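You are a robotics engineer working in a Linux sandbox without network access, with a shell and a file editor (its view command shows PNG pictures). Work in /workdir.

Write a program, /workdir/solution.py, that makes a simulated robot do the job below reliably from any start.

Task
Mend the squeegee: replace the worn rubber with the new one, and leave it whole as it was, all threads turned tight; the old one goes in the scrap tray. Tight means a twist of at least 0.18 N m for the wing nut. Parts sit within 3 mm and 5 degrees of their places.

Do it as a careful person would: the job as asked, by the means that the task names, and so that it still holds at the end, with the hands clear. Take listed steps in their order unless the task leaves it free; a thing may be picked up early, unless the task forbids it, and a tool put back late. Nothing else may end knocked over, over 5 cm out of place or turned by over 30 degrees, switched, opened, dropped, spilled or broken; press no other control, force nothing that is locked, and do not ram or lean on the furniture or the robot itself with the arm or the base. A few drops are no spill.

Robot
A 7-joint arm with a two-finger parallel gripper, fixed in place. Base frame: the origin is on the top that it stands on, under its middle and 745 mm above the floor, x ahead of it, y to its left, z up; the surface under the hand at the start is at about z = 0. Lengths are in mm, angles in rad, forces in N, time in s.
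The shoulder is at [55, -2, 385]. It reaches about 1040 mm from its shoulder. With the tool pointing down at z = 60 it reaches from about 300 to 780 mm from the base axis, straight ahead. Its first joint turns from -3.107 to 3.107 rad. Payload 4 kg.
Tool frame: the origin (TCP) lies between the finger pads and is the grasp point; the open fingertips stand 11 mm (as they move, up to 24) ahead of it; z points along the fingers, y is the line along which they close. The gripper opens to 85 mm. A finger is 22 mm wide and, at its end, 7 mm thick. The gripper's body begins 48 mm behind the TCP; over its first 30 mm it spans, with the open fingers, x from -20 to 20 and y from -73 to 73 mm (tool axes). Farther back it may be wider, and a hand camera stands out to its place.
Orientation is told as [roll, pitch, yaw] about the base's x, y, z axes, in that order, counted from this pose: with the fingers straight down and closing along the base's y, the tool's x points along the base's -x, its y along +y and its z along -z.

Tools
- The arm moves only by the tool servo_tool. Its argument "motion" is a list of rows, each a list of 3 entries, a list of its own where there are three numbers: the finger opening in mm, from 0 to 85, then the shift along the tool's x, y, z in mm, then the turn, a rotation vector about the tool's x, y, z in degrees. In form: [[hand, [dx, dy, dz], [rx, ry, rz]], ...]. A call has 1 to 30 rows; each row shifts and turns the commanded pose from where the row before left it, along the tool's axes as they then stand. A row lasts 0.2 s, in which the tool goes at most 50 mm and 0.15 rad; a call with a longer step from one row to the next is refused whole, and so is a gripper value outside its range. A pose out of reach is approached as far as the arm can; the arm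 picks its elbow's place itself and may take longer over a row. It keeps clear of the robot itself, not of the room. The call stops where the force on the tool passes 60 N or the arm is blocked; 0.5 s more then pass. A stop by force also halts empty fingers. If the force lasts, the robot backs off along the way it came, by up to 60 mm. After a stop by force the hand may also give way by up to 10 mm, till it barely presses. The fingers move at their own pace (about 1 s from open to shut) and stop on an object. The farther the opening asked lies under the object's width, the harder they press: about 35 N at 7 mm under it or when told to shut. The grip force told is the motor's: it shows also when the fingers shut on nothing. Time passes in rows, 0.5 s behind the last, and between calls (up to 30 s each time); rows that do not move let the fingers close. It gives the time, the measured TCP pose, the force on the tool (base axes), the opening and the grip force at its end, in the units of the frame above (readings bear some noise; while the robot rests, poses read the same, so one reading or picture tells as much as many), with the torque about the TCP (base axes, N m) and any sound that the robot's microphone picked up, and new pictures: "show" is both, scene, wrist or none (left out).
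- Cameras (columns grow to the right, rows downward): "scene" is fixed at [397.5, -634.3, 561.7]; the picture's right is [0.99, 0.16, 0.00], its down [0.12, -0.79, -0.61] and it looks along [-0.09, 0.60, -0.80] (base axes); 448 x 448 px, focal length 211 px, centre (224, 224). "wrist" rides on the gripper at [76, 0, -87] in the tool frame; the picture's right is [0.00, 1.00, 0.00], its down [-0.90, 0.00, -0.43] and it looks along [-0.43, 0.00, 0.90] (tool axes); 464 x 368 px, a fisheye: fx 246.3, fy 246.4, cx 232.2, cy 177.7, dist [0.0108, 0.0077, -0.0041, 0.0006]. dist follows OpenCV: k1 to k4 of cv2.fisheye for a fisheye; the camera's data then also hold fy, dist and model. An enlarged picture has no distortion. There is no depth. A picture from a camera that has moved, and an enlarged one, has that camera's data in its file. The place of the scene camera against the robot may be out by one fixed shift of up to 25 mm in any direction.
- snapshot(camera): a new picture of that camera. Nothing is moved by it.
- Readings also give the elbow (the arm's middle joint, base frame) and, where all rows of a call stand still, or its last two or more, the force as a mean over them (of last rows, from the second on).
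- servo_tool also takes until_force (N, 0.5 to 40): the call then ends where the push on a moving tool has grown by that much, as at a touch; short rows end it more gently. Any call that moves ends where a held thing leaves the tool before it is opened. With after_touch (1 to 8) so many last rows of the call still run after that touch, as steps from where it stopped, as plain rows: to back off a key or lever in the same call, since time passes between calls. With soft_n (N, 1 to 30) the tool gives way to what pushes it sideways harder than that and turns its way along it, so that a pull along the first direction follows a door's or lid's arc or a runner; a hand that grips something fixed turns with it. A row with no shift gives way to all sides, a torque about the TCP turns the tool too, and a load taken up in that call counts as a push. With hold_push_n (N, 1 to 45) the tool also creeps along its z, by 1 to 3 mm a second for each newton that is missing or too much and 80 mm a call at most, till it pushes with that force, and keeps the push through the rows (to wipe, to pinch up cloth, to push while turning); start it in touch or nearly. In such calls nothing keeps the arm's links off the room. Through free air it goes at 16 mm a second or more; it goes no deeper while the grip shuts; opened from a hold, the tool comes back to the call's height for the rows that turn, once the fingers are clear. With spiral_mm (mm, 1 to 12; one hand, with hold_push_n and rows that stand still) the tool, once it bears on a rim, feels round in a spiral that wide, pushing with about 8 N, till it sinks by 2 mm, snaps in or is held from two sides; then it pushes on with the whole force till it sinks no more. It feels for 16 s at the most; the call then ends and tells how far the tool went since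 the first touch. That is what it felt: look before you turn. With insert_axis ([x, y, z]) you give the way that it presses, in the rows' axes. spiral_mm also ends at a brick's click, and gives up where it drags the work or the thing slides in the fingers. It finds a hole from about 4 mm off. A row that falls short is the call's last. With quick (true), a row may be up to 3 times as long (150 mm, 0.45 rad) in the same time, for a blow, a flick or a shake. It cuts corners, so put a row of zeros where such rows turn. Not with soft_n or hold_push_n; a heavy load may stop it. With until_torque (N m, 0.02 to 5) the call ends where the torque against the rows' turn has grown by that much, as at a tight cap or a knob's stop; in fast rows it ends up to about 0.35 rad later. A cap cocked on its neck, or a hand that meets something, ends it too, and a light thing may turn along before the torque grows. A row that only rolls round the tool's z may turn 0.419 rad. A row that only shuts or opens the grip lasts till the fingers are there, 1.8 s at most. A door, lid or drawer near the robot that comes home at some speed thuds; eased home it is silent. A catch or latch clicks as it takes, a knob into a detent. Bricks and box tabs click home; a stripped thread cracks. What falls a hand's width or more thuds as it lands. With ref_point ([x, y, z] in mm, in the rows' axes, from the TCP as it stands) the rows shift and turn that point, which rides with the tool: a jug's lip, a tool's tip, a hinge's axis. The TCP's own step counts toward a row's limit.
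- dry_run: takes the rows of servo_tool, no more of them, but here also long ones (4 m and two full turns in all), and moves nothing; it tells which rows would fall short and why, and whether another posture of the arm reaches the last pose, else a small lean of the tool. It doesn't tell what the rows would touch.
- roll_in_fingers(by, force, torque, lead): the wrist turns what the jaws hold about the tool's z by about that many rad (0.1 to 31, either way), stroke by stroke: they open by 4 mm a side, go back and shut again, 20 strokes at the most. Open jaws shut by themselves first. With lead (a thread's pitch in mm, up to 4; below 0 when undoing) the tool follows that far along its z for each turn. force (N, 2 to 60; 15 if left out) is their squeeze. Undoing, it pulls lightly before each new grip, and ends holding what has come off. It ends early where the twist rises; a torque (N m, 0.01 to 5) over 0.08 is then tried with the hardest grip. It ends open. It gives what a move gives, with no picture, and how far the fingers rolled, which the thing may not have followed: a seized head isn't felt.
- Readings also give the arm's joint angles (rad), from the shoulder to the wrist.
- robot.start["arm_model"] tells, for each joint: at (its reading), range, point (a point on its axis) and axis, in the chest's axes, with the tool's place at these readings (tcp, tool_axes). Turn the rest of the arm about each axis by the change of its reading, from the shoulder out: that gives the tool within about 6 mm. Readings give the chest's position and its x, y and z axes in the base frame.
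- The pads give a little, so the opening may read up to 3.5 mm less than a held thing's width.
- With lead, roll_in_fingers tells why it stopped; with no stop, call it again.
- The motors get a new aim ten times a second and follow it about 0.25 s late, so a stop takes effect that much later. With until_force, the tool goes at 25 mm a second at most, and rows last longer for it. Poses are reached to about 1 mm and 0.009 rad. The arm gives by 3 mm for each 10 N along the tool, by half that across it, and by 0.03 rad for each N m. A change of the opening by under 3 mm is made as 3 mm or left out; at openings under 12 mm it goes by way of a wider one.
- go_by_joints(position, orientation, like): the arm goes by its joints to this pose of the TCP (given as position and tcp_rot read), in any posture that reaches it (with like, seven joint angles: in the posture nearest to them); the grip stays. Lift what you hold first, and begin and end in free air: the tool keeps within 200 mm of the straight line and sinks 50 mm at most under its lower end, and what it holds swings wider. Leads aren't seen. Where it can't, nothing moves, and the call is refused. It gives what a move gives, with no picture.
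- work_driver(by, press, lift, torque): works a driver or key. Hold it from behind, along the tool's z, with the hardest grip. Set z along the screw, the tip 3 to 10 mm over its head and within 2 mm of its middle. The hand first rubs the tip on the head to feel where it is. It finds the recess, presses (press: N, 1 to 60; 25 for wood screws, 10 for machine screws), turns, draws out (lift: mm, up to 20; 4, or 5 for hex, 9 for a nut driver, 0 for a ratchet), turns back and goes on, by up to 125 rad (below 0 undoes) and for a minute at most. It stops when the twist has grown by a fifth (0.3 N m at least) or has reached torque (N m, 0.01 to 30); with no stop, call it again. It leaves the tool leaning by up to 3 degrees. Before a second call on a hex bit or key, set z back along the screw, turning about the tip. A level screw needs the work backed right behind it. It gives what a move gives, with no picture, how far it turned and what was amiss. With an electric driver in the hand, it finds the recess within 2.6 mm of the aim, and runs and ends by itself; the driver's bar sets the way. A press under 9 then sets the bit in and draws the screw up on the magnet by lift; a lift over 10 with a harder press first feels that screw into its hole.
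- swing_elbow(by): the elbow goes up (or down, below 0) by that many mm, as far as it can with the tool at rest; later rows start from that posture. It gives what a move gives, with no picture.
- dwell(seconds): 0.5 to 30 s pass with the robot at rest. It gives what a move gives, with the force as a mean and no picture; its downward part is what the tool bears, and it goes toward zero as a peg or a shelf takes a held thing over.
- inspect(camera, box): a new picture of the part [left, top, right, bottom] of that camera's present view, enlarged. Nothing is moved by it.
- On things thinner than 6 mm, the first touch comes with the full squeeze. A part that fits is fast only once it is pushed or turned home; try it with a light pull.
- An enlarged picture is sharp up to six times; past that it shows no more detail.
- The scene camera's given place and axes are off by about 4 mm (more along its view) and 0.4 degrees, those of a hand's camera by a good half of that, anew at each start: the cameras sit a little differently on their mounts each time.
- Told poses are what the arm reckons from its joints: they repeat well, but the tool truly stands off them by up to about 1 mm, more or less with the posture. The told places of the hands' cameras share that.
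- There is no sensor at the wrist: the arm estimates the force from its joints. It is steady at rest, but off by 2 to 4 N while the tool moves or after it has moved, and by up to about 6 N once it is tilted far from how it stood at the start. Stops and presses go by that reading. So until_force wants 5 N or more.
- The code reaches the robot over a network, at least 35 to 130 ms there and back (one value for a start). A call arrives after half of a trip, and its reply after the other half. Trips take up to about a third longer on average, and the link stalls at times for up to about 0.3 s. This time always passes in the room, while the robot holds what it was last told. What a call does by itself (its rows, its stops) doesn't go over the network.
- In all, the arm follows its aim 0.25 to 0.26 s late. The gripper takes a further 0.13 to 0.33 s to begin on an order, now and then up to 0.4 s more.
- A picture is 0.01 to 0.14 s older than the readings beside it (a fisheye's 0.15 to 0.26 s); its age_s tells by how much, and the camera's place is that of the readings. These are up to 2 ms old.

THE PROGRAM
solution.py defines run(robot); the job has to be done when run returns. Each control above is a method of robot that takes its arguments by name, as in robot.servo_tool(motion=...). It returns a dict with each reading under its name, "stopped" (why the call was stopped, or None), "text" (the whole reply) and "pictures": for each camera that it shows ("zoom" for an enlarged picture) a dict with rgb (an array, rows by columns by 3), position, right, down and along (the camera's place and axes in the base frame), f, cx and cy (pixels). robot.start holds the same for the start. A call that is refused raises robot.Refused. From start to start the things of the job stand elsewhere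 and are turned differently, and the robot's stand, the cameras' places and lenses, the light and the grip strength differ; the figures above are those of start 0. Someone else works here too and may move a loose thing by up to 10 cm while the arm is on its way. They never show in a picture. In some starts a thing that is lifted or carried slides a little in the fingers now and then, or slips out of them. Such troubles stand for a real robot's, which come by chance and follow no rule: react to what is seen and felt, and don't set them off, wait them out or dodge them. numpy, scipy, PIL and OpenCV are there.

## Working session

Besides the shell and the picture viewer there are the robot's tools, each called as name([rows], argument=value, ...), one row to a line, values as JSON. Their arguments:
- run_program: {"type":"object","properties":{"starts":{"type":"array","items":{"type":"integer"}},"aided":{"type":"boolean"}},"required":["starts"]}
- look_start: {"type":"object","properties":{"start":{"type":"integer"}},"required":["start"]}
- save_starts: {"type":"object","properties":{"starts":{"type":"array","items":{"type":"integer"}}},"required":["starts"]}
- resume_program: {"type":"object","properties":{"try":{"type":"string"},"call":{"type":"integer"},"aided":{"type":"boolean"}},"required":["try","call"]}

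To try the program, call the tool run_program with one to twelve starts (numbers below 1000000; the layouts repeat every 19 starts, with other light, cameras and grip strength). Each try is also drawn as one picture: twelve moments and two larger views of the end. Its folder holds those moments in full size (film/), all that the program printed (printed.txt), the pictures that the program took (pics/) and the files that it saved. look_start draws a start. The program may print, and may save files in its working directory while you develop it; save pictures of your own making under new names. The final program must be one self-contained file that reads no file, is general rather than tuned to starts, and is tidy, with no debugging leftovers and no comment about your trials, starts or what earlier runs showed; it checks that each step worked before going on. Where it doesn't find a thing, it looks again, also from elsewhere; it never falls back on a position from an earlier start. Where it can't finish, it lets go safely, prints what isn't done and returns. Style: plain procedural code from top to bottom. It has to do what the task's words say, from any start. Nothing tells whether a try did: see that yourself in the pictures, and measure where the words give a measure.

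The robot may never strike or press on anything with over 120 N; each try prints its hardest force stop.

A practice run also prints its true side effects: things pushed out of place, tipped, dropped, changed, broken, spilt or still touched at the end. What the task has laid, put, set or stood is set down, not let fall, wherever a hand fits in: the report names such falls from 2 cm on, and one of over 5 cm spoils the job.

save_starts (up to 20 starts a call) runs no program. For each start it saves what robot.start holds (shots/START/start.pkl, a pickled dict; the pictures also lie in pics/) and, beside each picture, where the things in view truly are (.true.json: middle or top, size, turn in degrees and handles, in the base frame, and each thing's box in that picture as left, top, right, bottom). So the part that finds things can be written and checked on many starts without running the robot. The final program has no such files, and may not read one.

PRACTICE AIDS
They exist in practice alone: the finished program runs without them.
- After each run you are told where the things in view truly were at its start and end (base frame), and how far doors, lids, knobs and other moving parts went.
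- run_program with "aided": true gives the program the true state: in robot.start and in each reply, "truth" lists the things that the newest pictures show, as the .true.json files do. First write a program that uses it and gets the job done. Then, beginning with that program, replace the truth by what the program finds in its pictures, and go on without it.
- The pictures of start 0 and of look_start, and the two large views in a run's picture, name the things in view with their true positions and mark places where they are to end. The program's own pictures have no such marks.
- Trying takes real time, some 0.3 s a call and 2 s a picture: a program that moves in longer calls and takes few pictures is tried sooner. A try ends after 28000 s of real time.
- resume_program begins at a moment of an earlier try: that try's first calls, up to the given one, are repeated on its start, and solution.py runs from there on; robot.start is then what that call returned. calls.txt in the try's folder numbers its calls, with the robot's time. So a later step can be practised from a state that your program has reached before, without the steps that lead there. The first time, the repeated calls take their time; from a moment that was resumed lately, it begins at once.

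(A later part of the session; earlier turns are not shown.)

```bash
cd /workdir && cat p2.py
```

```text
# Shapes. A shape has edge samples (point, direction, radius if it is the outline of something round, group),
# colour samples (point, colour) and convex solids (planes) that hide what lies behind them.

def shape(groups=(), faces=(), solids=()):
    edges = [np.c_[e[:, :7], np.full(len(e), k)] for k, group in enumerate(groups) for e in group]
    return {"edges": np.vstack([np.zeros((0, 8)), *edges]), "faces": np.vstack([np.zeros((0, 4)), *faces]), "solids": list(solids)}


def placed(part, T):
    edges, faces, back = part["edges"], part["faces"], np.linalg.inv(T)
    return {"edges": np.c_[apply(T, edges[:, :3]), edges[:, 3:6] @ T[:3, :3].T, edges[:, 6:]],
            "faces": np.c_[apply(T, faces[:, :3]), faces[:, 3]], "solids": [planes @ back for planes in part["solids"]]}


def joined(*parts):
    groups = [[p["edges"][p["edges"][:, 7] == k]] for p in parts for k in np.unique(p["edges"][:, 7])]
    return shape(groups, [p["faces"] for p in parts], [s for p in parts for s in p["solids"]])


def solid(points):
    return np.unique(np.round(ConvexHull(points).equations, 6), axis=0)


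def block(xs, ys, zs):
    return solid([[x, y, z] for x in xs for y in ys for z in zs])


def straight(a, b, n, radius=0.0):
    a, b = np.array(a, float), np.array(b, float)
    part = (np.arange(n)[:, None] + 0.5) / n
    return np.c_[a + (b - a) * part, np.tile((b - a) / np.linalg.norm(b - a), (n, 1)), radius * np.ones(n)]


def ring(centre, radius, n):
    a = (np.arange(n) + 0.5) * 2 * math.pi / n
    return np.c_[centre + radius * np.c_[np.cos(a), np.sin(a), 0 * a], -np.sin(a), np.cos(a), 0 * a, 0 * a]


def round_outline(a, b, n, radius):
    return np.vstack([straight(a, b, n, radius), straight(a, b, n, -radius)])


def patch(xs, ys, z, colour):
    return np.array([[x, y, z, colour] for x in xs for y in ys], float)


def slab_shape(name, ys, thickness, bore, lanes, colour, levels):
    """A strip with three holes; its origin is under the middle hole."""
    sides = [straight([-110, y, z], [110, y, z], 22 if z else 11) for y in ys for z in (0, thickness)]
    ends = [straight([x, ys[0], z], [x, ys[1], z], 10 if z else 4) for x in (-110, 110) for z in (0, thickness)]
    holes = [ring([x, 0, thickness], bore, 12) for x in STUDS]
    brim = block((-110.8, 110.8), (ys[0] - 0.8, ys[1] + 0.8), (thickness - 1.2, thickness - 0.6))
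    leans = [turn(a * side, b * side, 0) for a, b in ((0.45, 0), (0.75, 0), (1.57, 0), (0, 0.25)) for side in (-1, 1)]
    stances = [shift(0, 0, z) for z in (0, 20, 42)] + [shift(0, 0, z) @ T @ shift(0, -np.mean(ys), 0) for T in leans for z in (14, 30, 46)]
    part = shape([sides, ends, holes], [patch((-100, -55, -20, 20, 55, 100), lanes, thickness, colour)],
                 [block((-110, 110), ys, (0, thickness)), brim])
    return dict(part, name=name, width=ys[1] - ys[0], middle=(ys[0] + ys[1]) / 2, span=110, cell=2.5, distance=115, sure=0.55,
                freedom=[6, 6, 12, 0.25, 0.12, 0.05], stances=stances, levels=levels)


def hub_shape():
    """The round part of a wing nut; its origin is the middle of its underside."""
    top, foot = ring([0, 0, HUB], 5.45, 16), ring(STILL, 6.9, 16)
    return shape([[ring([0, 0, HUB], 3.2, 24), ring(STILL, 3.2, 24)], [top, foot, round_outline(STILL, [0, 0, HUB], 4, np.linspace(6.7, 5.6, 4))]],
                 [], [solid(np.vstack([top, foot])[:, :3])])


def nut_shape():
    wings = []
    for side in (-1, 1):
        rims = [np.array([[side * x, y, z] for x, z in WING]) for y in (-1.8, 1.8)]
        edges = [straight(a, b, math.ceil(np.linalg.norm(b - a) / 2.5)) for rim in rims for a, b in zip(rim, rim[1:])]
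        wings.append(shape([edges], [], [solid(np.vstack(rims))]))
    stances = [shift(0, 0, level + z) @ turn(a, 0, 0) for level in (0, 28, 48) for z, a in ((0, 0), (7, 1.71), (10, 2.0), (18.5, math.pi))]
    return dict(joined(hub_shape(), *wings), name="a wing nut", span=17, cell=0.7, distance=76, sure=0.5,
                freedom=[3, 3, 3, 0.12, 0.12, 0.12], stances=stances, levels=(0.0, NUT_SEAT))


def stud_shape():
    """A stud where it comes through the bar; its origin is level with the bar's top."""
    tip = ring([0, 0, STUD_TOP - NUT_SEAT], 2.05, 24)
    return shape([[ring(STILL, 3.35, 64)], [tip, round_outline([0, 0, 1], [0, 0, 6], 6, 3.0)]], [],
                 [solid(np.vstack([ring(STILL, 2.9, 12), ring([0, 0, 6.5], 2.9, 12), tip])[:, :3])])


def body_shape():
    """The squeegee without rubber, bar and nuts; its origin is on the table under the middle stud."""
    plate = [straight([-110, -14, PLATE], [110, -14, PLATE], 30)] + [straight([x, -14, PLATE], [x, 28, PLATE], 12) for x in (-110, 110)]
    studs = [e for x in STUDS for e in (ring([x, 0, STUD_TOP], 2.05, 12), round_outline([x, 0, 26], [x, 0, STUD_TOP - 2], 10, 3.0))]
    solids = [block((-110, 110), (-14, 85), (16, PLATE)), block((-110, 110), (30, 85), (PLATE, 52))]
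    solids += [solid(np.vstack([ring([x, 0, z], 2.9, 8) for z in (PLATE, STUD_TOP)])[:, :3]) for x in STUDS]
    return shape([plate, studs], [patch(np.linspace(-95, 95, 8), (42, 57, 72), 52, ORANGE)], solids)


def tray_shape():
    sides = [straight([-125, y, 25], [125, y, 25], 20) for y in (-55, 55)]
    ends = [straight([x, -45, 25], [x, 45, 25], 10) for x in (-135, 135)]
    faces = [patch(np.linspace(-120, 120, 7), (-47, 47), 22, RED), patch((-127, 127), (-25, 0, 25), 22, RED)]
    return dict(shape([sides, ends], faces), name="the scrap tray", span=135, cell=4.0, distance=200, sure=0.4,
                freedom=[8, 8, 0, 0, 0, 0.06], stances=[np.eye(4)], levels=(0.0,))


def whole_shape():
    """The squeegee as it looks from afar."""
    sides = [straight([-105, y, z], [105, y, z], 20) for y, z in ((-12, NUT_SEAT), (12, NUT_SEAT), (-36, BAR_SEAT))]
    ends = [straight([x, a, z], [x, b, z], 6) for x in (-110, 110) for a, b, z in ((-12, 12, NUT_SEAT), (-36, -14, BAR_SEAT))]
    faces = [patch(np.linspace(-95, 95, 8), (45, 70), 52, ORANGE), patch((-103, -45, -30, 30, 45, 103), (-5, 5), NUT_SEAT, GREY)]
    return dict(shape([sides, ends], faces), span=110, cell=3.0)


def hand_corners(opening):
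    """Corners of the pads, the links and the gripper's body, in the tool frame."""
    tip, gap = tip_length(opening), opening / 2
    pad = [(11, gap, tip), (11, gap + 7, tip), (11, gap, tip - 38), (11, gap + 7, tip - 38)]
    link = [(8, gap + 4, tip - 12), (8, gap + 13, tip - 18), (16, gap + 4, tip - 45), (16, gap + 18, tip - 40), (20, 10, -60), (20, 50 + 0.27 * opening, -55)]
    pieces = [[[x * s, y * side, z] for x, y, z in piece for s in (-1, 1)] for piece in (pad, link) for side in (-1, 1)]
    return pieces + [[[x, y, z] for x in (-20, 20) for y in (-45, 45) for z in (-80, -48)]]


def hand_outline(opening):
    """The outermost points of the fingertips, the gripper, the wrist and the camera, in the tool frame."""
    tip, gap = tip_length(opening), opening / 2
    fingers = [(max(11, back / 2.5), gap + np.interp(back, [8, 16, 40], [7, 12, 18]), tip - back) for back in range(0, 41, 8)]
    rims = [(11, gap, tip), *fingers, (20, 50 + 0.27 * opening, -48), *((40, 40, z) for z in (-85, -130, -240))]
    camera = [[x, y, z] for x in (60, 105) for y in (-45, 45) for z in (-75, -120)]
    return np.array([[x * s, y * side, z] for x, y, z in rims for s in (-1, 0, 1) for side in (-1, 1)] + camera)


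GREY, GREEN, ORANGE, RED = range(4)
STUDS = (-75.0, 0.0, 75.0)
TRAY_FLOOR, PLATE, BAR_SEAT, NUT_SEAT, STUD_TOP, HUB = 4.0, 24.0, 33.0, 45.0, 52.8, 9.6
WING = ((6.4, 2.2), (11.7, 4.4), (16.8, 11.9), (16.2, 16.5), (14.5, 18.4), (11.0, 18.5), (9.5, 17.0), (5.3, 9.4))
BAR = slab_shape("the clamp bar", (-12, 12), 12, 3.4, (-6, 6), GREY, (0.0, BAR_SEAT))
NEW_RUBBER = slab_shape("the new rubber", (-36, 14), 9, 3.5, (-28, -11, 8), GREEN, (0.0, PLATE))
OLD_RUBBER = slab_shape("the worn rubber", (-36, 14), 9, 3.5, (-11, 8), ORANGE, (0.0, TRAY_FLOOR, PLATE))
NUT = nut_shape()
STUD = stud_shape()
BODY = body_shape()
WHOLE = whole_shape()
TRAY = tray_shape()


# Seeing.

eyes = {}


def set_up_cameras(pictures):
    """Notes where the cameras are, and their colour cast, as most of the room is grey."""
    for camera, picture in pictures.items():
        rgb = picture["rgb"].reshape(-1, 3).astype(np.float32) + 1
        rgb = rgb[rgb.mean(1) > np.median(rgb.mean(1))]
        eyes[camera] = {"gains": np.median(rgb.mean(1, keepdims=True) / rgb, axis=0), "error": np.eye(4)}
        eyes[camera]["wide"] = make_view(picture, camera)
    eyes["wrist"]["in tool"] = np.linalg.inv(here()) @ eyes["wrist"]["wide"]["told"]


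def make_view(picture, camera):
    axes = Rotation.from_matrix(np.c_[picture["right"], picture["down"], picture["along"]]).as_matrix()
    return {"rgb": cv2.GaussianBlur(picture["rgb"].astype(np.float32) * eyes[camera]["gains"], (0, 0), 0.9),
            "camera": camera, "told": pose(picture["position"], axes), "f": picture["f"],
            "middle": np.array([picture["cx"], picture["cy"]]) - 0.5, "fisheye": picture.get("model") == "fisheye",
            "hidden": [solid(apply(here(), piece)) for piece in hand_corners(arm["reply"]["grip_width"])]}


def wide_view(camera):
    arm["reply"] = arm["robot"].dwell(seconds=0.5)
    return make_view(arm["robot"].snapshot(camera=camera)["pictures"][camera], camera)


def look(points, camera="wrist"):
    """An enlarged view that holds the points."""
    arm["reply"] = arm["robot"].dwell(seconds=0.5)
    wide = eyes[camera]["wide"]
    pixels = project(dict(wide, told=here() @ eyes[camera]["in tool"]) if camera == "wrist" else wide, points)
    size = np.array(wide["rgb"].shape[1::-1])
    low = np.clip(pixels.min(0) - 4, 0, size - 40)
    high = np.clip(pixels.max(0) + 4, low + 40, size)
    reply = arm["robot"].inspect(camera=camera, box=[int(edge) for edge in (*low, *high)])
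    return make_view(reply["pictures"]["zoom"], camera)


def dyed(view, points):
    """The view with red and blue swapped within the outline of the points."""
    mask = cv2.fillConvexPoly(np.zeros(view["rgb"].shape[:2], np.uint8), cv2.convexHull(np.clip(project(view, points), -9999, 9999).astype(np.int32)), 1)
    return dict(view, rgb=np.where(mask[..., None], view["rgb"][..., ::-1], view["rgb"]))


def around(T, radius):
    return ring(T[:3, 3], radius, 16)[:, :3]


def camera_of(view):
    return view["told"] @ eyes[view["camera"]]["error"]


def project(view, points):
    p = apply(np.linalg.inv(camera_of(view)), points)
    depth = np.maximum(p[..., 2:], 1e-3)
    if view["fisheye"]:
        aside = np.linalg.norm(p[..., :2], axis=-1, keepdims=True) + 1e-9
        depth = aside / np.arctan2(aside, p[..., 2:])
    return view["middle"] + view["f"] * p[..., :2] / depth


def sample(view, points):
    """The colours at a grid of points in space."""
    pixels = np.clip(project(view, points), -9, 9999).astype(np.float32)
    return cv2.remap(view["rgb"], pixels, None, cv2.INTER_LINEAR, borderMode=cv2.BORDER_REPLICATE)


def colour_classes(rgb):
    r, g, b = np.moveaxis(rgb + 4.0, -1, 0)
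    grey = np.maximum(np.maximum(r, g), b) < 1.45 * np.minimum(np.minimum(r, g), b)
    green, orange = (g > 1.35 * r) & (g > 1.2 * b), (r > 1.33 * g) & (r > 2.2 * b) & (g > 1.35 * b)
    return np.stack([grey, green, orange, (r > 2.0 * g) & (g < 1.35 * b)]).astype(np.float32)


def unhidden(points, eye, solids):
    clear = np.ones(len(points), bool)
    for planes in solids:
        rate = (eye - points) @ planes[:, :3].T
        cross = -(points @ planes[:, :3].T + planes[:, 3] + 0.15) / np.where(np.abs(rate) < 1e-9, 1e-9, rate)
        clear &= np.where(rate <= -1e-9, cross, 0.0).max(1, initial=0.0) >= np.where(rate > -1e-9, cross, 1.0).min(1)
    return clear


def in_picture(view, points):
    pixels = project(view, points)
    return np.all((pixels > 3) & (pixels < np.array(view["rgb"].shape[1::-1]) - 4), axis=-1)


def visible(part, T, view, framed=True):
    """The part's samples that the view shows, in the base frame. Edges gain their normal across the line of sight."""
    world, eye = placed(part, T), camera_of(view)[:3, 3]
    edges, faces = world["edges"], world["faces"]
    across = np.cross(edges[:, 3:6], edges[:, :3] - eye) / np.linalg.norm(edges[:, :3] - eye, axis=1, keepdims=True)
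    sine = np.linalg.norm(across, axis=1, keepdims=True) + 1e-9
    edges = np.c_[edges[:, :3] + edges[:, 6:7] * across / sine, edges[:, 3:6], across / sine, edges[:, 7]][sine[:, 0] > 0.2]
    faces = faces[(eye - faces[:, :3]) @ T[:3, 2] > 0.3 * np.linalg.norm(eye - faces[:, :3], axis=1)]
    points = np.vstack([edges[:, :3], faces[:, :3]])
    keep = unhidden(points, eye, world["solids"] + (view["hidden"] if framed else []))
    if framed:
        keep &= in_picture(view, points)
    return edges[keep[:len(edges)]], faces[keep[len(edges):]]


def edge_offsets(view, edges, reach):
    """For each edge sample, how far off (mm) the picture's likeliest edge lies, and a weight from 0 to 1."""
    points, along, across = edges[:, :3], edges[:, 3:6], edges[:, 6:9]
    pixel = np.median(np.linalg.norm(points - camera_of(view)[:3, 3], axis=1)) / view["f"]
    reach = max(reach, 1.2 * pixel)
    pixel = max(pixel, reach / 12)
    steps = np.arange(-math.ceil(2.2 * reach / pixel) - 2, math.ceil(2.2 * reach / pixel) + 3) * pixel
    lines = [sample(view, (points + side * pixel * along)[:, None] + steps[:, None] * across[:, None]) for side in (-1.5, 0, 1.5)]
    profile = sum(lines) / 3
    slope = np.linalg.norm(profile[:, 2:] - profile[:, :-2], axis=2) / 2
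    sideways = np.linalg.norm(lines[2] - lines[0], axis=2)[:, 1:-1] / 3
    strength = edge_strength(slope, profile[:, 1:-1]) * (slope ** 2 / (slope ** 2 + sideways ** 2 + 1e-6)) ** 2
    before, at, after = slope[:, :-2], slope[:, 1:-1], slope[:, 2:]
    offset = steps[2:-2] + pixel * np.clip((after - before) / np.maximum(4 * at - 2 * before - 2 * after, 1e-6), -0.5, 0.5)
    weight = strength[:, 1:-1] * ((at >= before) & (at > after)) * np.exp(-0.5 * (offset / reach) ** 2)
    best = np.arange(len(points)), (weight * at ** 0.3).argmax(1)
    return offset[best], weight[best]


def edge_strength(slope, rgb):
    return np.tanh((slope / (rgb.mean(-1) + 40) / 0.03) ** 1.5)


def refine(part, guess, views, freedom, reaches):
    """Fits the part's edges to the views. freedom tells how far (mm, rad; part's axes) the guess may be out."""
    T = guess
    for reach in reaches:
        H = np.diag((np.array(freedom) + 1e-6) ** -2.0)
        pull = -H @ untwist(np.linalg.inv(guess) @ T)
        for view in views:
            edges, _ = visible(part, T, view)
            if len(edges):
                offset, weight = edge_offsets(view, edges, reach)
                normal = edges[:, 6:9] @ T[:3, :3]
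                J = np.c_[normal, np.cross(apply(np.linalg.inv(T), edges[:, :3]), normal)]
                H = H + J.T @ (J * weight[:, None]) / (2 * reach) ** 2
                pull = pull + J.T @ (weight * offset) / (2 * reach) ** 2
        T = T @ twist(np.linalg.solve(H, pull))
    return T


def agreement(part, T, views, reach=0.35):
    """How well the views bear out the part at this pose, from 0 to 1. Each group of edges has to be there."""
    weights, groups, colours = [], [], []
    for view in views:
        edges, faces = visible(part, T, view)
        if len(edges):
            weights += list(edge_offsets(view, edges, reach)[1])
            groups += list(edges[:, 9])
        if len(faces):
            colours += list(colour_classes(sample(view, faces[None, :, :3])[0])[faces[:, 3].astype(int), np.arange(len(faces))])
    weights, groups = np.array(weights), np.array(groups)
    means = [weights[groups == k].mean() + 0.01 for k in set(groups) if np.sum(groups == k) >= 5]
    if not means or len(part["faces"]) and not colours:
        return 0.0
    return float(np.exp(np.mean(np.log(means))) * min(1.0, len(weights) / 30) * (np.mean(colours) if colours else 1.0))


def plan_maps(view, centre, cells, cell):
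    """The view laid on a level plane: twelve maps of edges by direction, then one for each colour."""
    ticks = (np.arange(3 * (2 * cells + 1)) - 3 * cells - 1) * cell / 3
    grid = centre + np.stack(np.broadcast_arrays(ticks[None], ticks[:, None], 0.0), -1)
    rgb, inside, near = cv2.GaussianBlur(sample(view, grid), (0, 0), 0.7), in_picture(view, grid), np.ones((3, 3))
    gx, gy = (cv2.Sobel(rgb, cv2.CV_32F, d, 1 - d, scale=0.125) for d in (1, 0))
    xx, yy, xy = (gx * gx).sum(2), (gy * gy).sum(2), (gx * gy).sum(2)
    slope, normal = np.sqrt(xx + yy), np.arctan2(2 * xy, xx - yy)
    strength = edge_strength(slope, rgb) * (slope > 0.7 * cv2.dilate(slope, near)) * inside
    edges = np.stack([cv2.dilate(strength * np.maximum(-np.cos(normal - k * math.pi / 6), 0) ** 3, near) for k in range(12)])
    maps = np.concatenate([edges - 0.5 * edges.mean(0), colour_classes(rgb) * inside]).astype(np.float32)
    return np.stack([cv2.GaussianBlur(m, (0, 0), 2.0)[1::3, 1::3] for m in maps])


def sweep(part, guesses, view, reach, cell, count):
    """Slides each guess level by up to reach, and gives the likeliest distinct poses."""
    centre, eye = np.mean([T[:3, 3] for T in guesses], axis=0), camera_of(view)[:3, 3]
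    slack = math.ceil(reach / cell)
    size = math.ceil(1.5 * np.linalg.norm(part["edges"][:, :3], axis=1).max() / cell)
    windows = np.lib.stride_tricks.sliding_window_view(plan_maps(view, centre, slack + size, cell), (2 * slack + 1,) * 2, axis=(1, 2))

    def on_plane(points):
        return (eye + (points - eye) * (centre[2] - eye[2]) / (points[:, 2:] - eye[2]) - centre)[:, :2] / cell

    def mean_map(layers, samples):
        x, y = np.clip(np.round(on_plane(samples[:, :3])).astype(int) + size, 0, 2 * size).T
        return windows[layers.astype(int), y, x].mean(0)

    found = []
    for T in guesses:
        edges, faces = visible(part, T, view, framed=False)
        if len(part["faces"]) and not len(faces):
            continue
        way = on_plane(edges[:, :3] + edges[:, 3:6]) - on_plane(edges[:, :3])
        layers = np.round(np.arctan2(way[:, 1], way[:, 0]) * 12 / math.pi) % 12
        groups = [edges[:, 9] == k for k in set(edges[:, 9])]
        score = np.exp(np.mean([np.log(np.maximum(mean_map(layers[g], edges[g]), 0) + 0.08) for g in groups], axis=0))
        if len(faces):
            score *= mean_map(12 + faces[:, 3], faces)
        peaks = np.argwhere((score >= cv2.dilate(score, np.ones((3, 3)))) & (score > 0.6 * score.max()))
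        for y, x in peaks[np.argsort(-score[tuple(peaks.T)])[:3]]:
            step = (np.array([x, y]) - slack) * cell * (T[2, 3] - eye[2]) / (centre[2] - eye[2])
            found.append((score[y, x], shift(*step, 0) @ T))
    chosen, marks = [], part["edges"][::7, :3]
    for _, T in sorted(found, key=first, reverse=True):
        if len(chosen) < count and all(np.abs(apply(T, marks) - apply(other, marks)).max() > 3.5 * cell for other in chosen):
            chosen.append(T)
    return chosen


def spun(part, T, stances=(np.eye(4),)):
    """Guesses for a part near T that may be turned any way about the vertical."""
    return [flat(T[:3, 3], a) @ stance for stance in stances for a in np.arange(0, 2 * math.pi, 2.6 * part["cell"] / part["span"])]


def polish(part, T, views, freedom, reach):
    """Fits, and fits again from places near by while that agrees better. Gives the agreement and the pose."""
    def fitted(guess):
        found = refine(part, guess, views, freedom, np.geomspace(reach, 0.3, 7))
        return agreement(part, found, views), found

    best = fitted(T)
    for _ in range(4):
        other = max((fitted(best[1] @ twist(side * step)) for step in np.diag(freedom) if step.any() for side in (-0.5, 0.5)), key=first)
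        if other[0] < best[0] + 0.02:
            break
        best = other
    return best


def best_fit(part, guesses, view, reach, cell, freedom, tries=8):
    """Sweeps and fits the likeliest places. Gives the agreement and the pose."""
    fits = [refine(part, T, [view], freedom, np.geomspace(1.3 * cell, 0.4, 7)) for T in sweep(part, guesses, view, reach, cell, tries)]
    fits.sort(key=lambda T: -agreement(part, T, [view], 0.6))
    return max((polish(part, T, [view], freedom, cell) for T in fits[:2]), key=first, default=(0.0, guesses[0]))


def colour_spots(view, colour):
    """Places within the arm's reach that show a patch of this colour, the clearest first."""
    ticks = np.arange(-900, 901, 6.0)
    grid = np.stack(np.broadcast_arrays(ticks[None], ticks[:, None], 25.0), -1)
    mask = colour_classes(sample(view, grid))[colour] * in_picture(view, grid).astype(np.float32)
    score = cv2.GaussianBlur(mask, (0, 0), 8) - cv2.GaussianBlur(mask, (0, 0), 32)
    peaks = (score >= cv2.dilate(score, np.ones((25, 25)))) & (score > 0.06) & (np.linalg.norm(grid, axis=2) < 950)
    return [shift(x, y, 0) for x, y, _ in grid[peaks][np.argsort(-score[peaks])]]
```

```bash
cd /workdir && sed -n 1,480p p3.py
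```

```text
# Getting about. The bench's frame is the squeegee's: x along the bar, y toward the handle and the card behind it.

bench = {}
STAND = [block((-115, 120), (-160, 160), (0, 110)), block((-20, 140), (-80, 80), (0, 450))]
KEEP_OUT, KNUCKLES = block((-160, 148), (-236, 236), (-50, 170)), [[0, y, -42] for y in (-48, 0, 48)]
JIG = [block((-138, 138), (-24, 112), (0, 16)), block((-127, -111), (12, 100), (0, 34)), block((111, 127), (12, 100), (0, 34))]
CARD = solid([[x, y, z] for x in (-320, 380) for y, z in ((120, 0), (210, 275), (450, 275), (450, 0))])
HANDLE = list(itertools.product((-115, 115), (28, 100), (PLATE, 52)))
STATION = shape(solids=[*JIG, *BODY["solids"], CARD])
CARRY_HEIGHT = STUD_TOP + 6


def at(x, y, z):
    return bench["frame"] @ shift(x, y, z)


def on_bench(T):
    return np.linalg.inv(bench["frame"]) @ T


def in_work_area(T):
    x, y, _ = on_bench(T)[:3, 3]
    return -540 < x < 500 and -350 < y < 150 and 180 < np.linalg.norm(T[:2, 3] - arm["shoulder"][:2]) < 920


def obstacles(but):
    things = [placed(thing, thing["pose"]) for thing in bench["things"] if thing is not but]
    return STAND + [planes for part in (placed(STATION, bench["frame"]), *things) for planes in part["solids"]]


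def gaps(points, solids):
    """About how far the points keep from each solid."""
    return np.array([(points @ planes[:, :3].T + planes[:, 3]).max(1).min() for planes in solids])


def leeway(T):
    """How far the arm is from what it can't do: reach farther or nearer, meet its stand, or pass over its shoulder."""
    wrist = wrist_centre(T)
    reach = np.linalg.norm(wrist)
    return np.r_[714 - reach, reach - 256, gaps(apply(T, KNUCKLES), [KEEP_OUT]), np.linalg.norm(wrist - 420 * UP) - 375]


def clearance(T, opening, solids):
    points = apply(T, hand_outline(opening))
    return min(points[:, 2].min(), gaps(points, solids).min())


def strain(T, opening, solids):
    """What speaks against a pose of the hand: its reach, the last joint's range and things in the way."""
    return np.maximum(4 - leeway(T), 0).sum() + 0.1 * wrist_roll(T) ** 4 + 3 * max(0.0, 1 - clearance(T, opening, solids))


def over(T, distance):
    """A pose of the open hand that points at T from that distance and lies along it, as upright as may be."""
    solids, out = obstacles(None), math.atan2(*(T[:2, 3] - arm["shoulder"][:2])[::-1])
    options = [(lean, flat(T[:3, 3], out) @ turn(0, -lean, 0) @ upright(STILL, yaw_of(T) - out + side) @ shift(0, 0, -distance))
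               for lean in np.arange(-6, 13) * 0.05 for side in (0, math.pi)]
    return min(options, key=lambda option: 10 * abs(option[0]) + strain(option[1], 85, solids))[1]


def load_points():
    """Points of the held thing, in the tool frame."""
    return apply(arm["load"]["hold"], arm["load"]["edges"][:, :3]) if arm["load"] else np.zeros((0, 3))


def way_to(T, hand):
    """Poses that lead up, across and down to T, no higher and no wider than the things on the way ask."""
    A, step, ways = here(), 25.0 if arm["load"] else 40.0, []
    solids, points = obstacles(arm["load"]), np.vstack([hand_outline(hand), load_points()])

    def room(P):
        return np.r_[gaps(apply(P, points), solids), leeway(P)]

    wanted = np.minimum(4, np.minimum(room(A), room(T)) - 0.5)
    for lift, bulge in sorted(itertools.product((0, 15, 35, 70, 120), (0, 30, 70, 120)), key=sum):
        high_a, high_b = (raised(P, max(A[2, 3], T[2, 3]) + lift - P[2, 3]) for P in (A, T))
        across = route(high_a, high_b, step, bulge)
        lack = np.maximum(wanted - np.min([room(P) for P in (high_a, *across)], axis=0), 0).sum()
        if not near(high_a, high_b, 12, 0.2):
            lack += max(0.0, 32 - min(apply(P, points)[:, 2].min() for P in (high_a, *across)))
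        up, down = ([] if near(P, Q, 1, 1) else line(P, Q, step) for P, Q in ((A, high_a), (high_b, T)))
        ways.append((20 * lack + lift + bulge, up + across + down))
        if lack < 0.1:
            break
    return min(ways, key=first)[1]


def go_to(T, hand):
    """Tells whether the hand got to the pose."""
    if not run_rows(rows_through(way_to(T, hand), hand)) and not near(here(), T, 3, 0.03):
        move(T)
    return near(here(), T, 5, 0.06)


def untangle():
    """Near its base the arm may turn its wrist or shoulder over. Then it takes up its usual posture, high above the table."""
    joints = arm["reply"]["joint angles"]
    if joints[1] > 0 and abs(joints[6] - present_roll()) < 1.5:
        return False
    T = facing(at(0, -150, 280)[:3, 3], 0.0)
    go_to(T, arm["hand"])
    if near(here(), T, 60, 4):
        with contextlib.suppress(arm["robot"].Refused):
            arm["reply"] = arm["robot"].go_by_joints(position=T[:3, 3].tolist(), orientation=[0.0, 0.0, lean_and_yaw(T)[1]],
                                                     like=[bearing(T), 0.6, 0.0, 1.4, 0.0, 1.15, 0.0])
    return True


def travel(T):
    untangle()
    go_to(T, 85)


# Finding things. A thing is a shape with the pose where it was seen last.

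def spot_squeegee():
    """Looks with both cameras and yields where the squeegee seems to be; between looks the hand goes elsewhere, feeling its way."""
    lookout = raised(here(), max(0.0, 350 - here()[2, 3]))
    for swing in (0.0, 0.25, -0.25, 0.5, -0.5):
        for camera in ("scene", "wrist"):
            move(raised(turn(0, 0, swing) @ lookout, 80 if swing else 0), **({"until_force": 15} if swing else {}))
            spots = colour_spots(wide_view(camera), ORANGE)[:3]
            fits = [best_fit(WHOLE, spun(WHOLE, spot, [shift(0, -50, 0)]), look(around(spot, 200), camera), 90, 3.0, [8, 8, 12, 0, 0, 0.06])
                    for spot in spots]
            score, T = max(fits, key=first, default=(0.0, None))
            if score > 0.42:
                yield flat([*T[:2, 3], 0], yaw_of(T))


def find_squeegee():
    for guess in spot_squeegee():
        bench.update(frame=guess, things=[])
        travel(over(at(0, -30, 0) @ turn(0, 0, math.pi / 2), 280))
        score, T = best_fit(WHOLE, spun(WHOLE, guess), look(around(at(0, 0, 40), 190)), 70, 3.0, [8, 8, 5, 0, 0, 0.06])
        if score > 0.45:
            bench["frame"] = flat([*T[:2, 3], 0], yaw_of(T))
            return
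    raise RuntimeError("the squeegee is nowhere to be seen")


def assembly(rubber, *, bar=False, nuts=False):
    """The shape of the squeegee with these parts on it."""
    parts = [placed(rubber, shift(0, 0, PLATE))] if rubber else []
    parts += [placed(BAR, shift(0, 0, BAR_SEAT))] if bar else []
    return joined(*parts, *([placed(hub_shape(), shift(x, 0, NUT_SEAT)) for x in STUDS] if nuts else [BODY]))


def calibrate():
    """Looks at the squeegee from four sides, which tells both where it is and how the hand's camera is mounted."""
    model, guess, views, sights = assembly(OLD_RUBBER, bar=True, nuts=True), bench["frame"], [], []
    marks = np.array([[x, 0, NUT_SEAT + HUB] for x in STUDS] + [[x, y, 40] for x in (-100, 100) for y in (-25, 12)])
    sides = [upright(at(0, 0, 125)[:3, 3], yaw_of(guess) + 0.3 + k * math.pi / 2) for k in range(4)]
    for T in sorted(sides, key=wrist_roll, reverse=present_roll() > 0):
        travel(T)
        view = look(apply(guess, 1.15 * marks))
        score, seen = best_fit(model, [guess @ shift(0, 0, z) @ turn(0, 0, a) for z in (-6, 0, 6) for a in (-0.03, 0, 0.03)],
                               view, 22, 1.5, [5, 5, 5, 0.004, 0.004, 0.02], 3)
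        if score > 0.45:
            views.append(view)
            sights.append(project(view, apply(seen, marks)))
    if len(views) < 3:
        raise RuntimeError("the squeegee can't be made out well enough")

    def misses(x):
        eyes["wrist"]["error"], bench["frame"] = twist(x[:6]), guess @ flat([x[6], x[7], 0], x[8])
        errors = [(project(view, apply(bench["frame"], marks)) - sight).ravel() * 280 / view["f"] for view, sight in zip(views, sights)]
        return np.concatenate([*errors, x[:6] / [2, 2, 4, 0.004, 0.004, 0.004]])

    misses(least_squares(misses, np.zeros(9), x_scale=[1, 1, 1, 0.01, 0.01, 0.01, 1, 1, 0.01]).x)


def measure_squeegee(model):
    """The squeegee has play in its jig. Measures it anew from both ends, and checks that it looks like the model."""
    views = []
    for T in sorted((upright(at(0, 0, 115)[:3, 3], yaw_of(bench["frame"]) + side) for side in (0, math.pi)), key=wrist_roll):
        travel(T)
        views.append(look(apply(bench["frame"], [[x, y, 40] for x in (-115, 115) for y in (-40, 40)])))
    score, T = polish(model, bench["frame"], views, [2.5, 2.5, 0, 0, 0, 0.015], 2.0)
    if score < 0.35:
        raise RuntimeError("the squeegee doesn't look as it should")
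    bench["frame"] = T


def look_around(T, radius):
    """An enlarged view of the place. The handle is dyed in it, so that it isn't taken for the worn rubber."""
    return dyed(look(around(T, radius)), apply(bench["frame"], HANDLE))


def study(thing, guess):
    """Looks closely at the place from two sides; from the front if the thing leans or lies close by the squeegee.

    Gives how well the thing fits there, and its pose."""
    span, cell, distance, solids = thing["span"], thing["cell"], thing["distance"], obstacles(None)
    for _ in range(3):
        x, y, z = on_bench(guess)[:3, 3]
        from_front = tilt_of(guess) > 0.3 or abs(x) < 140 and -65 < y < 0 and z < 15
        T, views = over(at(x, y - 0.6 * distance, z) if from_front else guess, distance), []
        sides = [T @ shift(0, side * (25 + 0.3 * distance), 0) for side in (-1, 1)]
        for P in (min(sides, key=lambda P: strain(P, 85, solids) + 0.02 * on_bench(P)[1, 3]), T):
            travel(P)
            views.append(look_around(raised(guess, 8), span + 20 * cell))
        level = pose(STILL, guess[:3, :3])
        _, found = best_fit(thing, spun(thing, guess, [level]), views[1], 24 * cell, cell, thing["freedom"])
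        score, found = at_rest(thing, *polish(thing, found, views, thing["freedom"], cell), views)
        settled = np.linalg.norm(found[:3, 3] - guess[:3, 3]) < 8 * cell and abs(found[:3, 0] @ guess[:3, 0]) > 0.96
        if settled or score < 0.5 * thing["sure"]:
            break
        guess = found
    return score, found


def at_rest(thing, score, T, views):
    """A thing that seems about level, at a height where it can rest, is taken to rest there unless that fits worse."""
    level = min(thing["levels"], key=lambda z: abs(z - T[2, 3]))
    if tilt_of(T) > 0.25 or abs(level - T[2, 3]) > 4 * thing["cell"]:
        return score, T
    resting = polish(thing, flat([*T[:2, 3], level], yaw_of(T)), views, np.multiply(thing["freedom"], [1, 1, 0, 0, 0, 1]), thing["cell"])
    return resting if resting[0] > score - 0.07 else (score, T)


def is_other(thing, T):
    return any(other is not thing and other["name"] == thing["name"] and near(other["pose"], T, 12, 4) for other in bench["things"])


def search(thing):
    """Goes over the table piece by piece, outward from where the thing was, and yields the likely poses."""
    cell = 1.4 * thing["cell"]
    x, y, _ = on_bench(thing["pose"])[:3, 3]
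    offsets = sorted(itertools.product(range(-5, 6), repeat=2), key=np.linalg.norm)
    tiles = [at(x + 85 * cell * i, y + 85 * cell * j, 0) for i, j in offsets]
    for tile in list(filter(in_work_area, tiles))[:40]:
        x, y, _ = on_bench(tile)[:3, 3]
        travel(over(at(x, min(y, -160), 0), 260))
        view = look_around(raised(tile, 20), 60 * cell + thing["span"])
        guesses = spun(thing, tile, thing["stances"])
        fits = [refine(thing, T, [view], thing["freedom"], np.geomspace(1.3 * cell, 0.4, 7)) for T in sweep(thing, guesses, view, 50 * cell, cell, 16)]
        scored = [(agreement(thing, T, [view], 0.6), T) for T in fits if not is_other(thing, T)]
        for score, T in sorted(scored, key=first, reverse=True)[:2]:
            if score > 0.7 * thing["sure"]:
                yield T


def locate(thing):
    """Looks for the thing where it was last, and else all over the table. Tells whether it was found."""
    for guess in itertools.chain([thing["pose"]], search(thing)):
        score, T = study(thing, guess)
        if score > thing["sure"] and T[2, 3] > -8 and in_work_area(T) and not is_other(thing, T):
            alike_both_ways = thing.get("middle") == 0
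            thing["pose"] = T @ turn(0, 0, math.pi) if alike_both_ways and T[:3, 0] @ thing["pose"][:3, 0] < 0 else T
            return True
    return False


def find(thing):
    if not locate(thing):
        raise RuntimeError(f"{thing['name']} can't be found")
    return thing["pose"]


def add_thing(part, T):
    bench["things"].append(dict(part, pose=T, misses=[]))
    return bench["things"][-1]


def discover(part, colour):
    """Finds a thing for the first time, beginning where its colour shows."""
    travel(over(at(0, -120, 0) @ turn(0, 0, math.pi / 2), 300))
    spots = (spot for camera in ("wrist", "scene") for spot in colour_spots(wide_view(camera), colour))
    thing = add_thing(part, next(filter(in_work_area, spots), at(0, -150, 0)))
    find(thing)
    return thing


def bare_place(x, y, half_x, half_y):
    """The place nearest to the wanted one where the table is bare for so far to each side."""
    travel(over(at(x, y, 0) @ turn(0, 0, math.pi / 2), 220))
    view, cell = wide_view("wrist"), 3.0
    xs, ys = np.meshgrid(np.arange(-330, 331, cell), np.arange(-330, -20, cell))
    grid = apply(bench["frame"], np.stack([xs, ys, 0 * xs], -1))
    rgb = cv2.GaussianBlur(sample(view, grid), (0, 0), 0.8)
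    light = rgb.mean(2) + 20
    rough = cv2.morphologyEx(light, cv2.MORPH_GRADIENT, np.ones((3, 3))) > 0.12 * light
    busy = rough | (light < 0.55 * np.median(light)) | (colour_classes(rgb)[GREY] == 0) | ~in_picture(view, grid)
    for thing in bench["things"]:
        for px, py, _ in apply(on_bench(thing["pose"]), thing["edges"][::4, :3]):
            busy |= np.hypot(xs - px, ys - py) < 6
    crowd = cv2.boxFilter(np.pad(busy[1:-1, 1:-1], 1, constant_values=True).astype(np.float32), -1,
                          (2 * round(half_x / cell) + 1, 2 * round(half_y / cell) + 1), normalize=False, borderType=cv2.BORDER_REPLICATE)
    awkward = np.maximum(np.abs(np.linalg.norm(grid[..., :2] - arm["shoulder"][:2], axis=2) - 505) - 185, 0)
    best = np.argmin(np.hypot(xs - x, ys - y) + 15 * crowd + 5 * awkward)
    return at(xs.flat[best], ys.flat[best], 0)


# Taking and laying down. A held thing has its pose in the tool frame as "hold".

def in_reach(T, opening):
    above = T @ shift(0, 0, -36)
    poses = way_to(above, opening)[3::4] + [above, T]
    return "would fall short" not in arm["robot"].dry_run(motion=rows_through(poses[-30:], opening))


def take(thing, grasps, widths):
    """Closes the fingers on the thing by the best grasp in reach, shunning those that missed. Tells whether they hold so much.

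    A grasp is its drawback, the tool's pose in the thing's frame and the opening to come with."""
    def drawback(grasp):
        return grasp[0] + 12 * sum(near(thing["pose"] @ grasp[1], T, 0.3 * thing["span"], 4) for T in thing["misses"])

    untangle()
    best = sorted(grasps, key=drawback)[:60]
    _, grasp, opening = next((g for g in best if in_reach(thing["pose"] @ g[1], g[2])), best[0])
    T = thing["pose"] @ grasp
    if go_to(T @ shift(0, 0, -36), opening):
        move(T @ shift(0, 0, -16))
        if move(T, 2.0, until_force=7):
            move(here() @ shift(0, 0, -1))
        arm["load"], thing["hold"] = thing, np.linalg.inv(here()) @ thing["pose"]
        if near(here(), T, 4, 0.1) and widths[0] < grip(0) < widths[1]:
            thing["gripped"] = arm["reply"]["grip_width"]
            return True
        let_go(opening)
    thing["misses"].append(T)
    return False


def holding():
    """Whether the load is still between the fingers. If it isn't, the hand opens and draws back."""
    if arm["load"] and abs(arm["reply"]["grip_width"] - arm["load"]["gripped"]) > max(2.0, 0.15 * arm["load"]["gripped"]):
        thing = arm["load"]
        let_go(arm["load"]["gripped"] + 12)
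        x, y, z = on_bench(thing["pose"])[:3, 3]
        level = min(z, BAR_SEAT) if abs(x) < 110 and -36 < y < 85 else 0.0
        thing["pose"] = flat([*thing["pose"][:2, 3], level], yaw_of(thing["pose"]))
    return arm["load"] is not None


def let_go(opening):
    arm["load"]["pose"], arm["load"] = here() @ arm["load"]["hold"], None
    grip(min(opening, 85))
    move(raised(here() @ shift(0, 0, -20), 25), 20)


def give_up_load():
    """Lowers the load where it is till something bears it, and lets go."""
    if holding():
        move(raised(here(), -3 - apply(here(), load_points())[:, 2].min()), 4, until_force=7)
    if holding():
        let_go(arm["load"]["gripped"] + 12)


def lift(height):
    """Raises the load straight up till its lowest point is at that height."""
    move(raised(here(), max(0.0, height - apply(here(), load_points())[:, 2].min())), 8)
    return holding()


def carry(T):
    arrived = go_to(T, arm["hand"]) or holding() and untangle() and holding() and go_to(T, arm["hand"])
    return holding() and arrived


def lower(T, height, force):
    """Brings the tool down on T from that height till the load bears. Gives how far above T that was."""
    move(raised(T, height + 3), 12)
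    move(raised(T, height))
    move(raised(T, -3), max(1.0, (height + 3) / 28), until_force=force)
    return here()[2, 3] - T[2, 3]


def outline(thing):
    """Points of the thing, in the bench's frame."""
    return apply(on_bench(thing["pose"]), thing["edges"][:, :3])


def wedged(thing):
    """Whether the thing lies on the table with a part of it under the squeegee's lip."""
    points = apply(thing["pose"], thing["edges"][:, :3])
    return points[:, 2].max() < PLATE + 6 and gaps(points * [1, 1, 0] + (PLATE + 6) * UP, obstacles(thing)).min() < 3


def rake(slab):
    """Presses the shut fingertips on the slab and draws it away from the squeegee, or tips it if it stands on edge."""
    points, solids = outline(slab), obstacles(slab)
    (x, y, _), top = points.mean(0), points[:, 2].max()
    above = at(x, min(y, -49.5) if top < BAR_SEAT else y, top + tip_length(0))[:3, 3]
    T = min((upright(above, yaw_of(bench["frame"]) + side) for side in (-math.pi / 2, math.pi / 2)), key=lambda T: strain(T, 0, solids))
    untangle()
    if go_to(raised(T, 40), 0):
        move(raised(T, 12), 12)
        move(raised(T, -10), 1.5, until_force=7)
        move(shift(*(-30 * bench["frame"][:3, 1])) @ here(), 3, hold_push_n=8)
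        move(raised(here(), 35), 8)
        slab["pose"] = shift(*(-25 * bench["frame"][:3, 1])) @ slab["pose"]


def check_hold(slab):
    """Measures how the slab lies in the fingers now. Tells whether it could be made out."""
    if not holding():
        return False
    squeeze = shift(0, slab["middle"], 0) @ np.diag([1, slab["gripped"] / slab["width"], 1, 1]) @ shift(0, -slab["middle"], 0)
    model, guess, freedom = placed(slab, squeeze), here() @ slab["hold"], [5, 1.5, 3, 0.03, 0.08, 0.015]
    score, T = polish(model, guess, [look(apply(guess, slab["edges"][:, :3]))], freedom, 2.5)
    if score < 0.8:
        slid = [guess @ shift(0, 0, z) @ turn(0, a, 0) for z in (-4, 0, 4) for a in np.arange(-6, 7) * 0.06]
        _, guess = best_fit(model, slid, wide_view("wrist"), 100, 2.0, freedom)
        score, T = max((score, T), polish(model, guess, [look(apply(guess, slab["edges"][:, :3]))], freedom, 2.5), key=first)
    if score > 0.6:
        slab["hold"] = np.linalg.inv(here()) @ T
    return score > 0.6


def slab_grasps(slab):
    """Grasps across the slab, each with its drawback. If the slab leans, the fingers may stand steeper than its sides."""
    slope = slab["pose"][2, 1]
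    low_edge = -math.copysign(slab["width"] / 2, slope)
    slants = list(itertools.product((0, 0.12, 0.24, 0.36, 0.48), (1.6, 5.0))) if abs(slope) > 0.3 else [(0, 1.6)]
    for side, lean, along, (roll, rise) in itertools.product((0, math.pi), np.arange(-5, 6) * 0.08, np.arange(-75, 76, 15), slants):
        edge = shift(along, slab["middle"] + low_edge, rise + 11 * abs(math.sin(lean)))
        grasp = edge @ turn(-math.copysign(roll, slope), 0, 0) @ shift(0, -low_edge, 0) @ turn(0, lean, 0)
        yield 15 * abs(lean) + abs(along) / 6 + 8 * roll + rise, grasp @ upright([0, 0, tip_length(slab["width"] - 1)], side)


def slide_on_studs(slab, goal):
    """Feels the slab's holes onto the studs. Tells whether it went down."""
    height = STUD_TOP + 3 - goal[2, 3]
    for x, y, a in ((0, 0, 0), (1, 0, 0), (-1, 0, 0), (0, 1, 0), (0, -1, 0), (0, 0, 1), (0, 0, -1), (1, 1, 0), (-1, -1, 0), (1, -1, 0), (-1, 1, 0)):
        if not check_hold(slab):
            return False
        if lower(goal @ flat([1.3 * x, 1.3 * y, 0], 0.015 * a) @ np.linalg.inv(slab["hold"]), height, 10) < height - 12:
            return holding()
        if not lift(CARRY_HEIGHT):
            return False
    return False


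def hover(slab, place):
    return carry(raised(place, CARRY_HEIGHT - place[2, 3]) @ np.linalg.inv(slab["hold"]))


def set_down(slab, place):
    """Lays the held slab down level at the place below it. Tells whether it came to rest there."""
    check_hold(slab)
    return holding() and lower(place @ np.linalg.inv(slab["hold"]), 30, 7) < 8 and holding()


def transfer(slab, goals):
    """Takes the slab to one of the goals, or else to the spare place. Tells whether it was laid at a goal."""
    S, solids, width = find(slab), obstacles(slab), slab["width"]
    opening, spares = width + (7 if near(S, at(0, 0, 30), 12, 4) else 11), [bench["spare"] @ turn(0, 0, a) for a in (0, math.pi)]

    def easiest(places, grasp):
        return min(((strain(T @ grasp, width, solids), T) for T in places), key=first)

    grasps = [(cost + strain(S @ G, opening, solids) + min(easiest(goals, G)[0], 25 + easiest(spares, G)[0]), G, opening)
              for cost, G in slab_grasps(slab) if clearance(S @ G, opening, solids) > -2.5]
    if not grasps or wedged(slab) or tilt_of(S) > 1.1:
        rake(slab)
        return False
    if not take(slab, grasps, (width - 5, width + 3)) or not lift(CARRY_HEIGHT):
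        return False
    (effort, goal), (_, spare) = (easiest(places, np.linalg.inv(slab["hold"])) for places in (goals, spares))
    laid = effort < 30 and hover(slab, goal) and (slide_on_studs if near(goal, at(0, 0, 30), 12, 4) else set_down)(slab, goal)
    if laid or holding() and lift(CARRY_HEIGHT) and hover(slab, spare) and set_down(slab, spare):
        let_go(width + 6)
    give_up_load()
    return laid


# The wing nuts. The fingers take a nut by its wings, with the TCP at NUT_GRIP above its underside.

NUT_GRIP, NUT_FREE, PITCH = 36.0, 51.3, 1.0
FIRM_TWIST = 0.33  # N m: the 0.18 asked for, and room for the noise of the reading


def on_stud(N):
    x, y, z = on_bench(N)[:3, 3]
    return tilt_of(N) < 0.3 and z > NUT_SEAT - 3 and min(math.hypot(x - stud, y) for stud in STUDS) < 3.5
```

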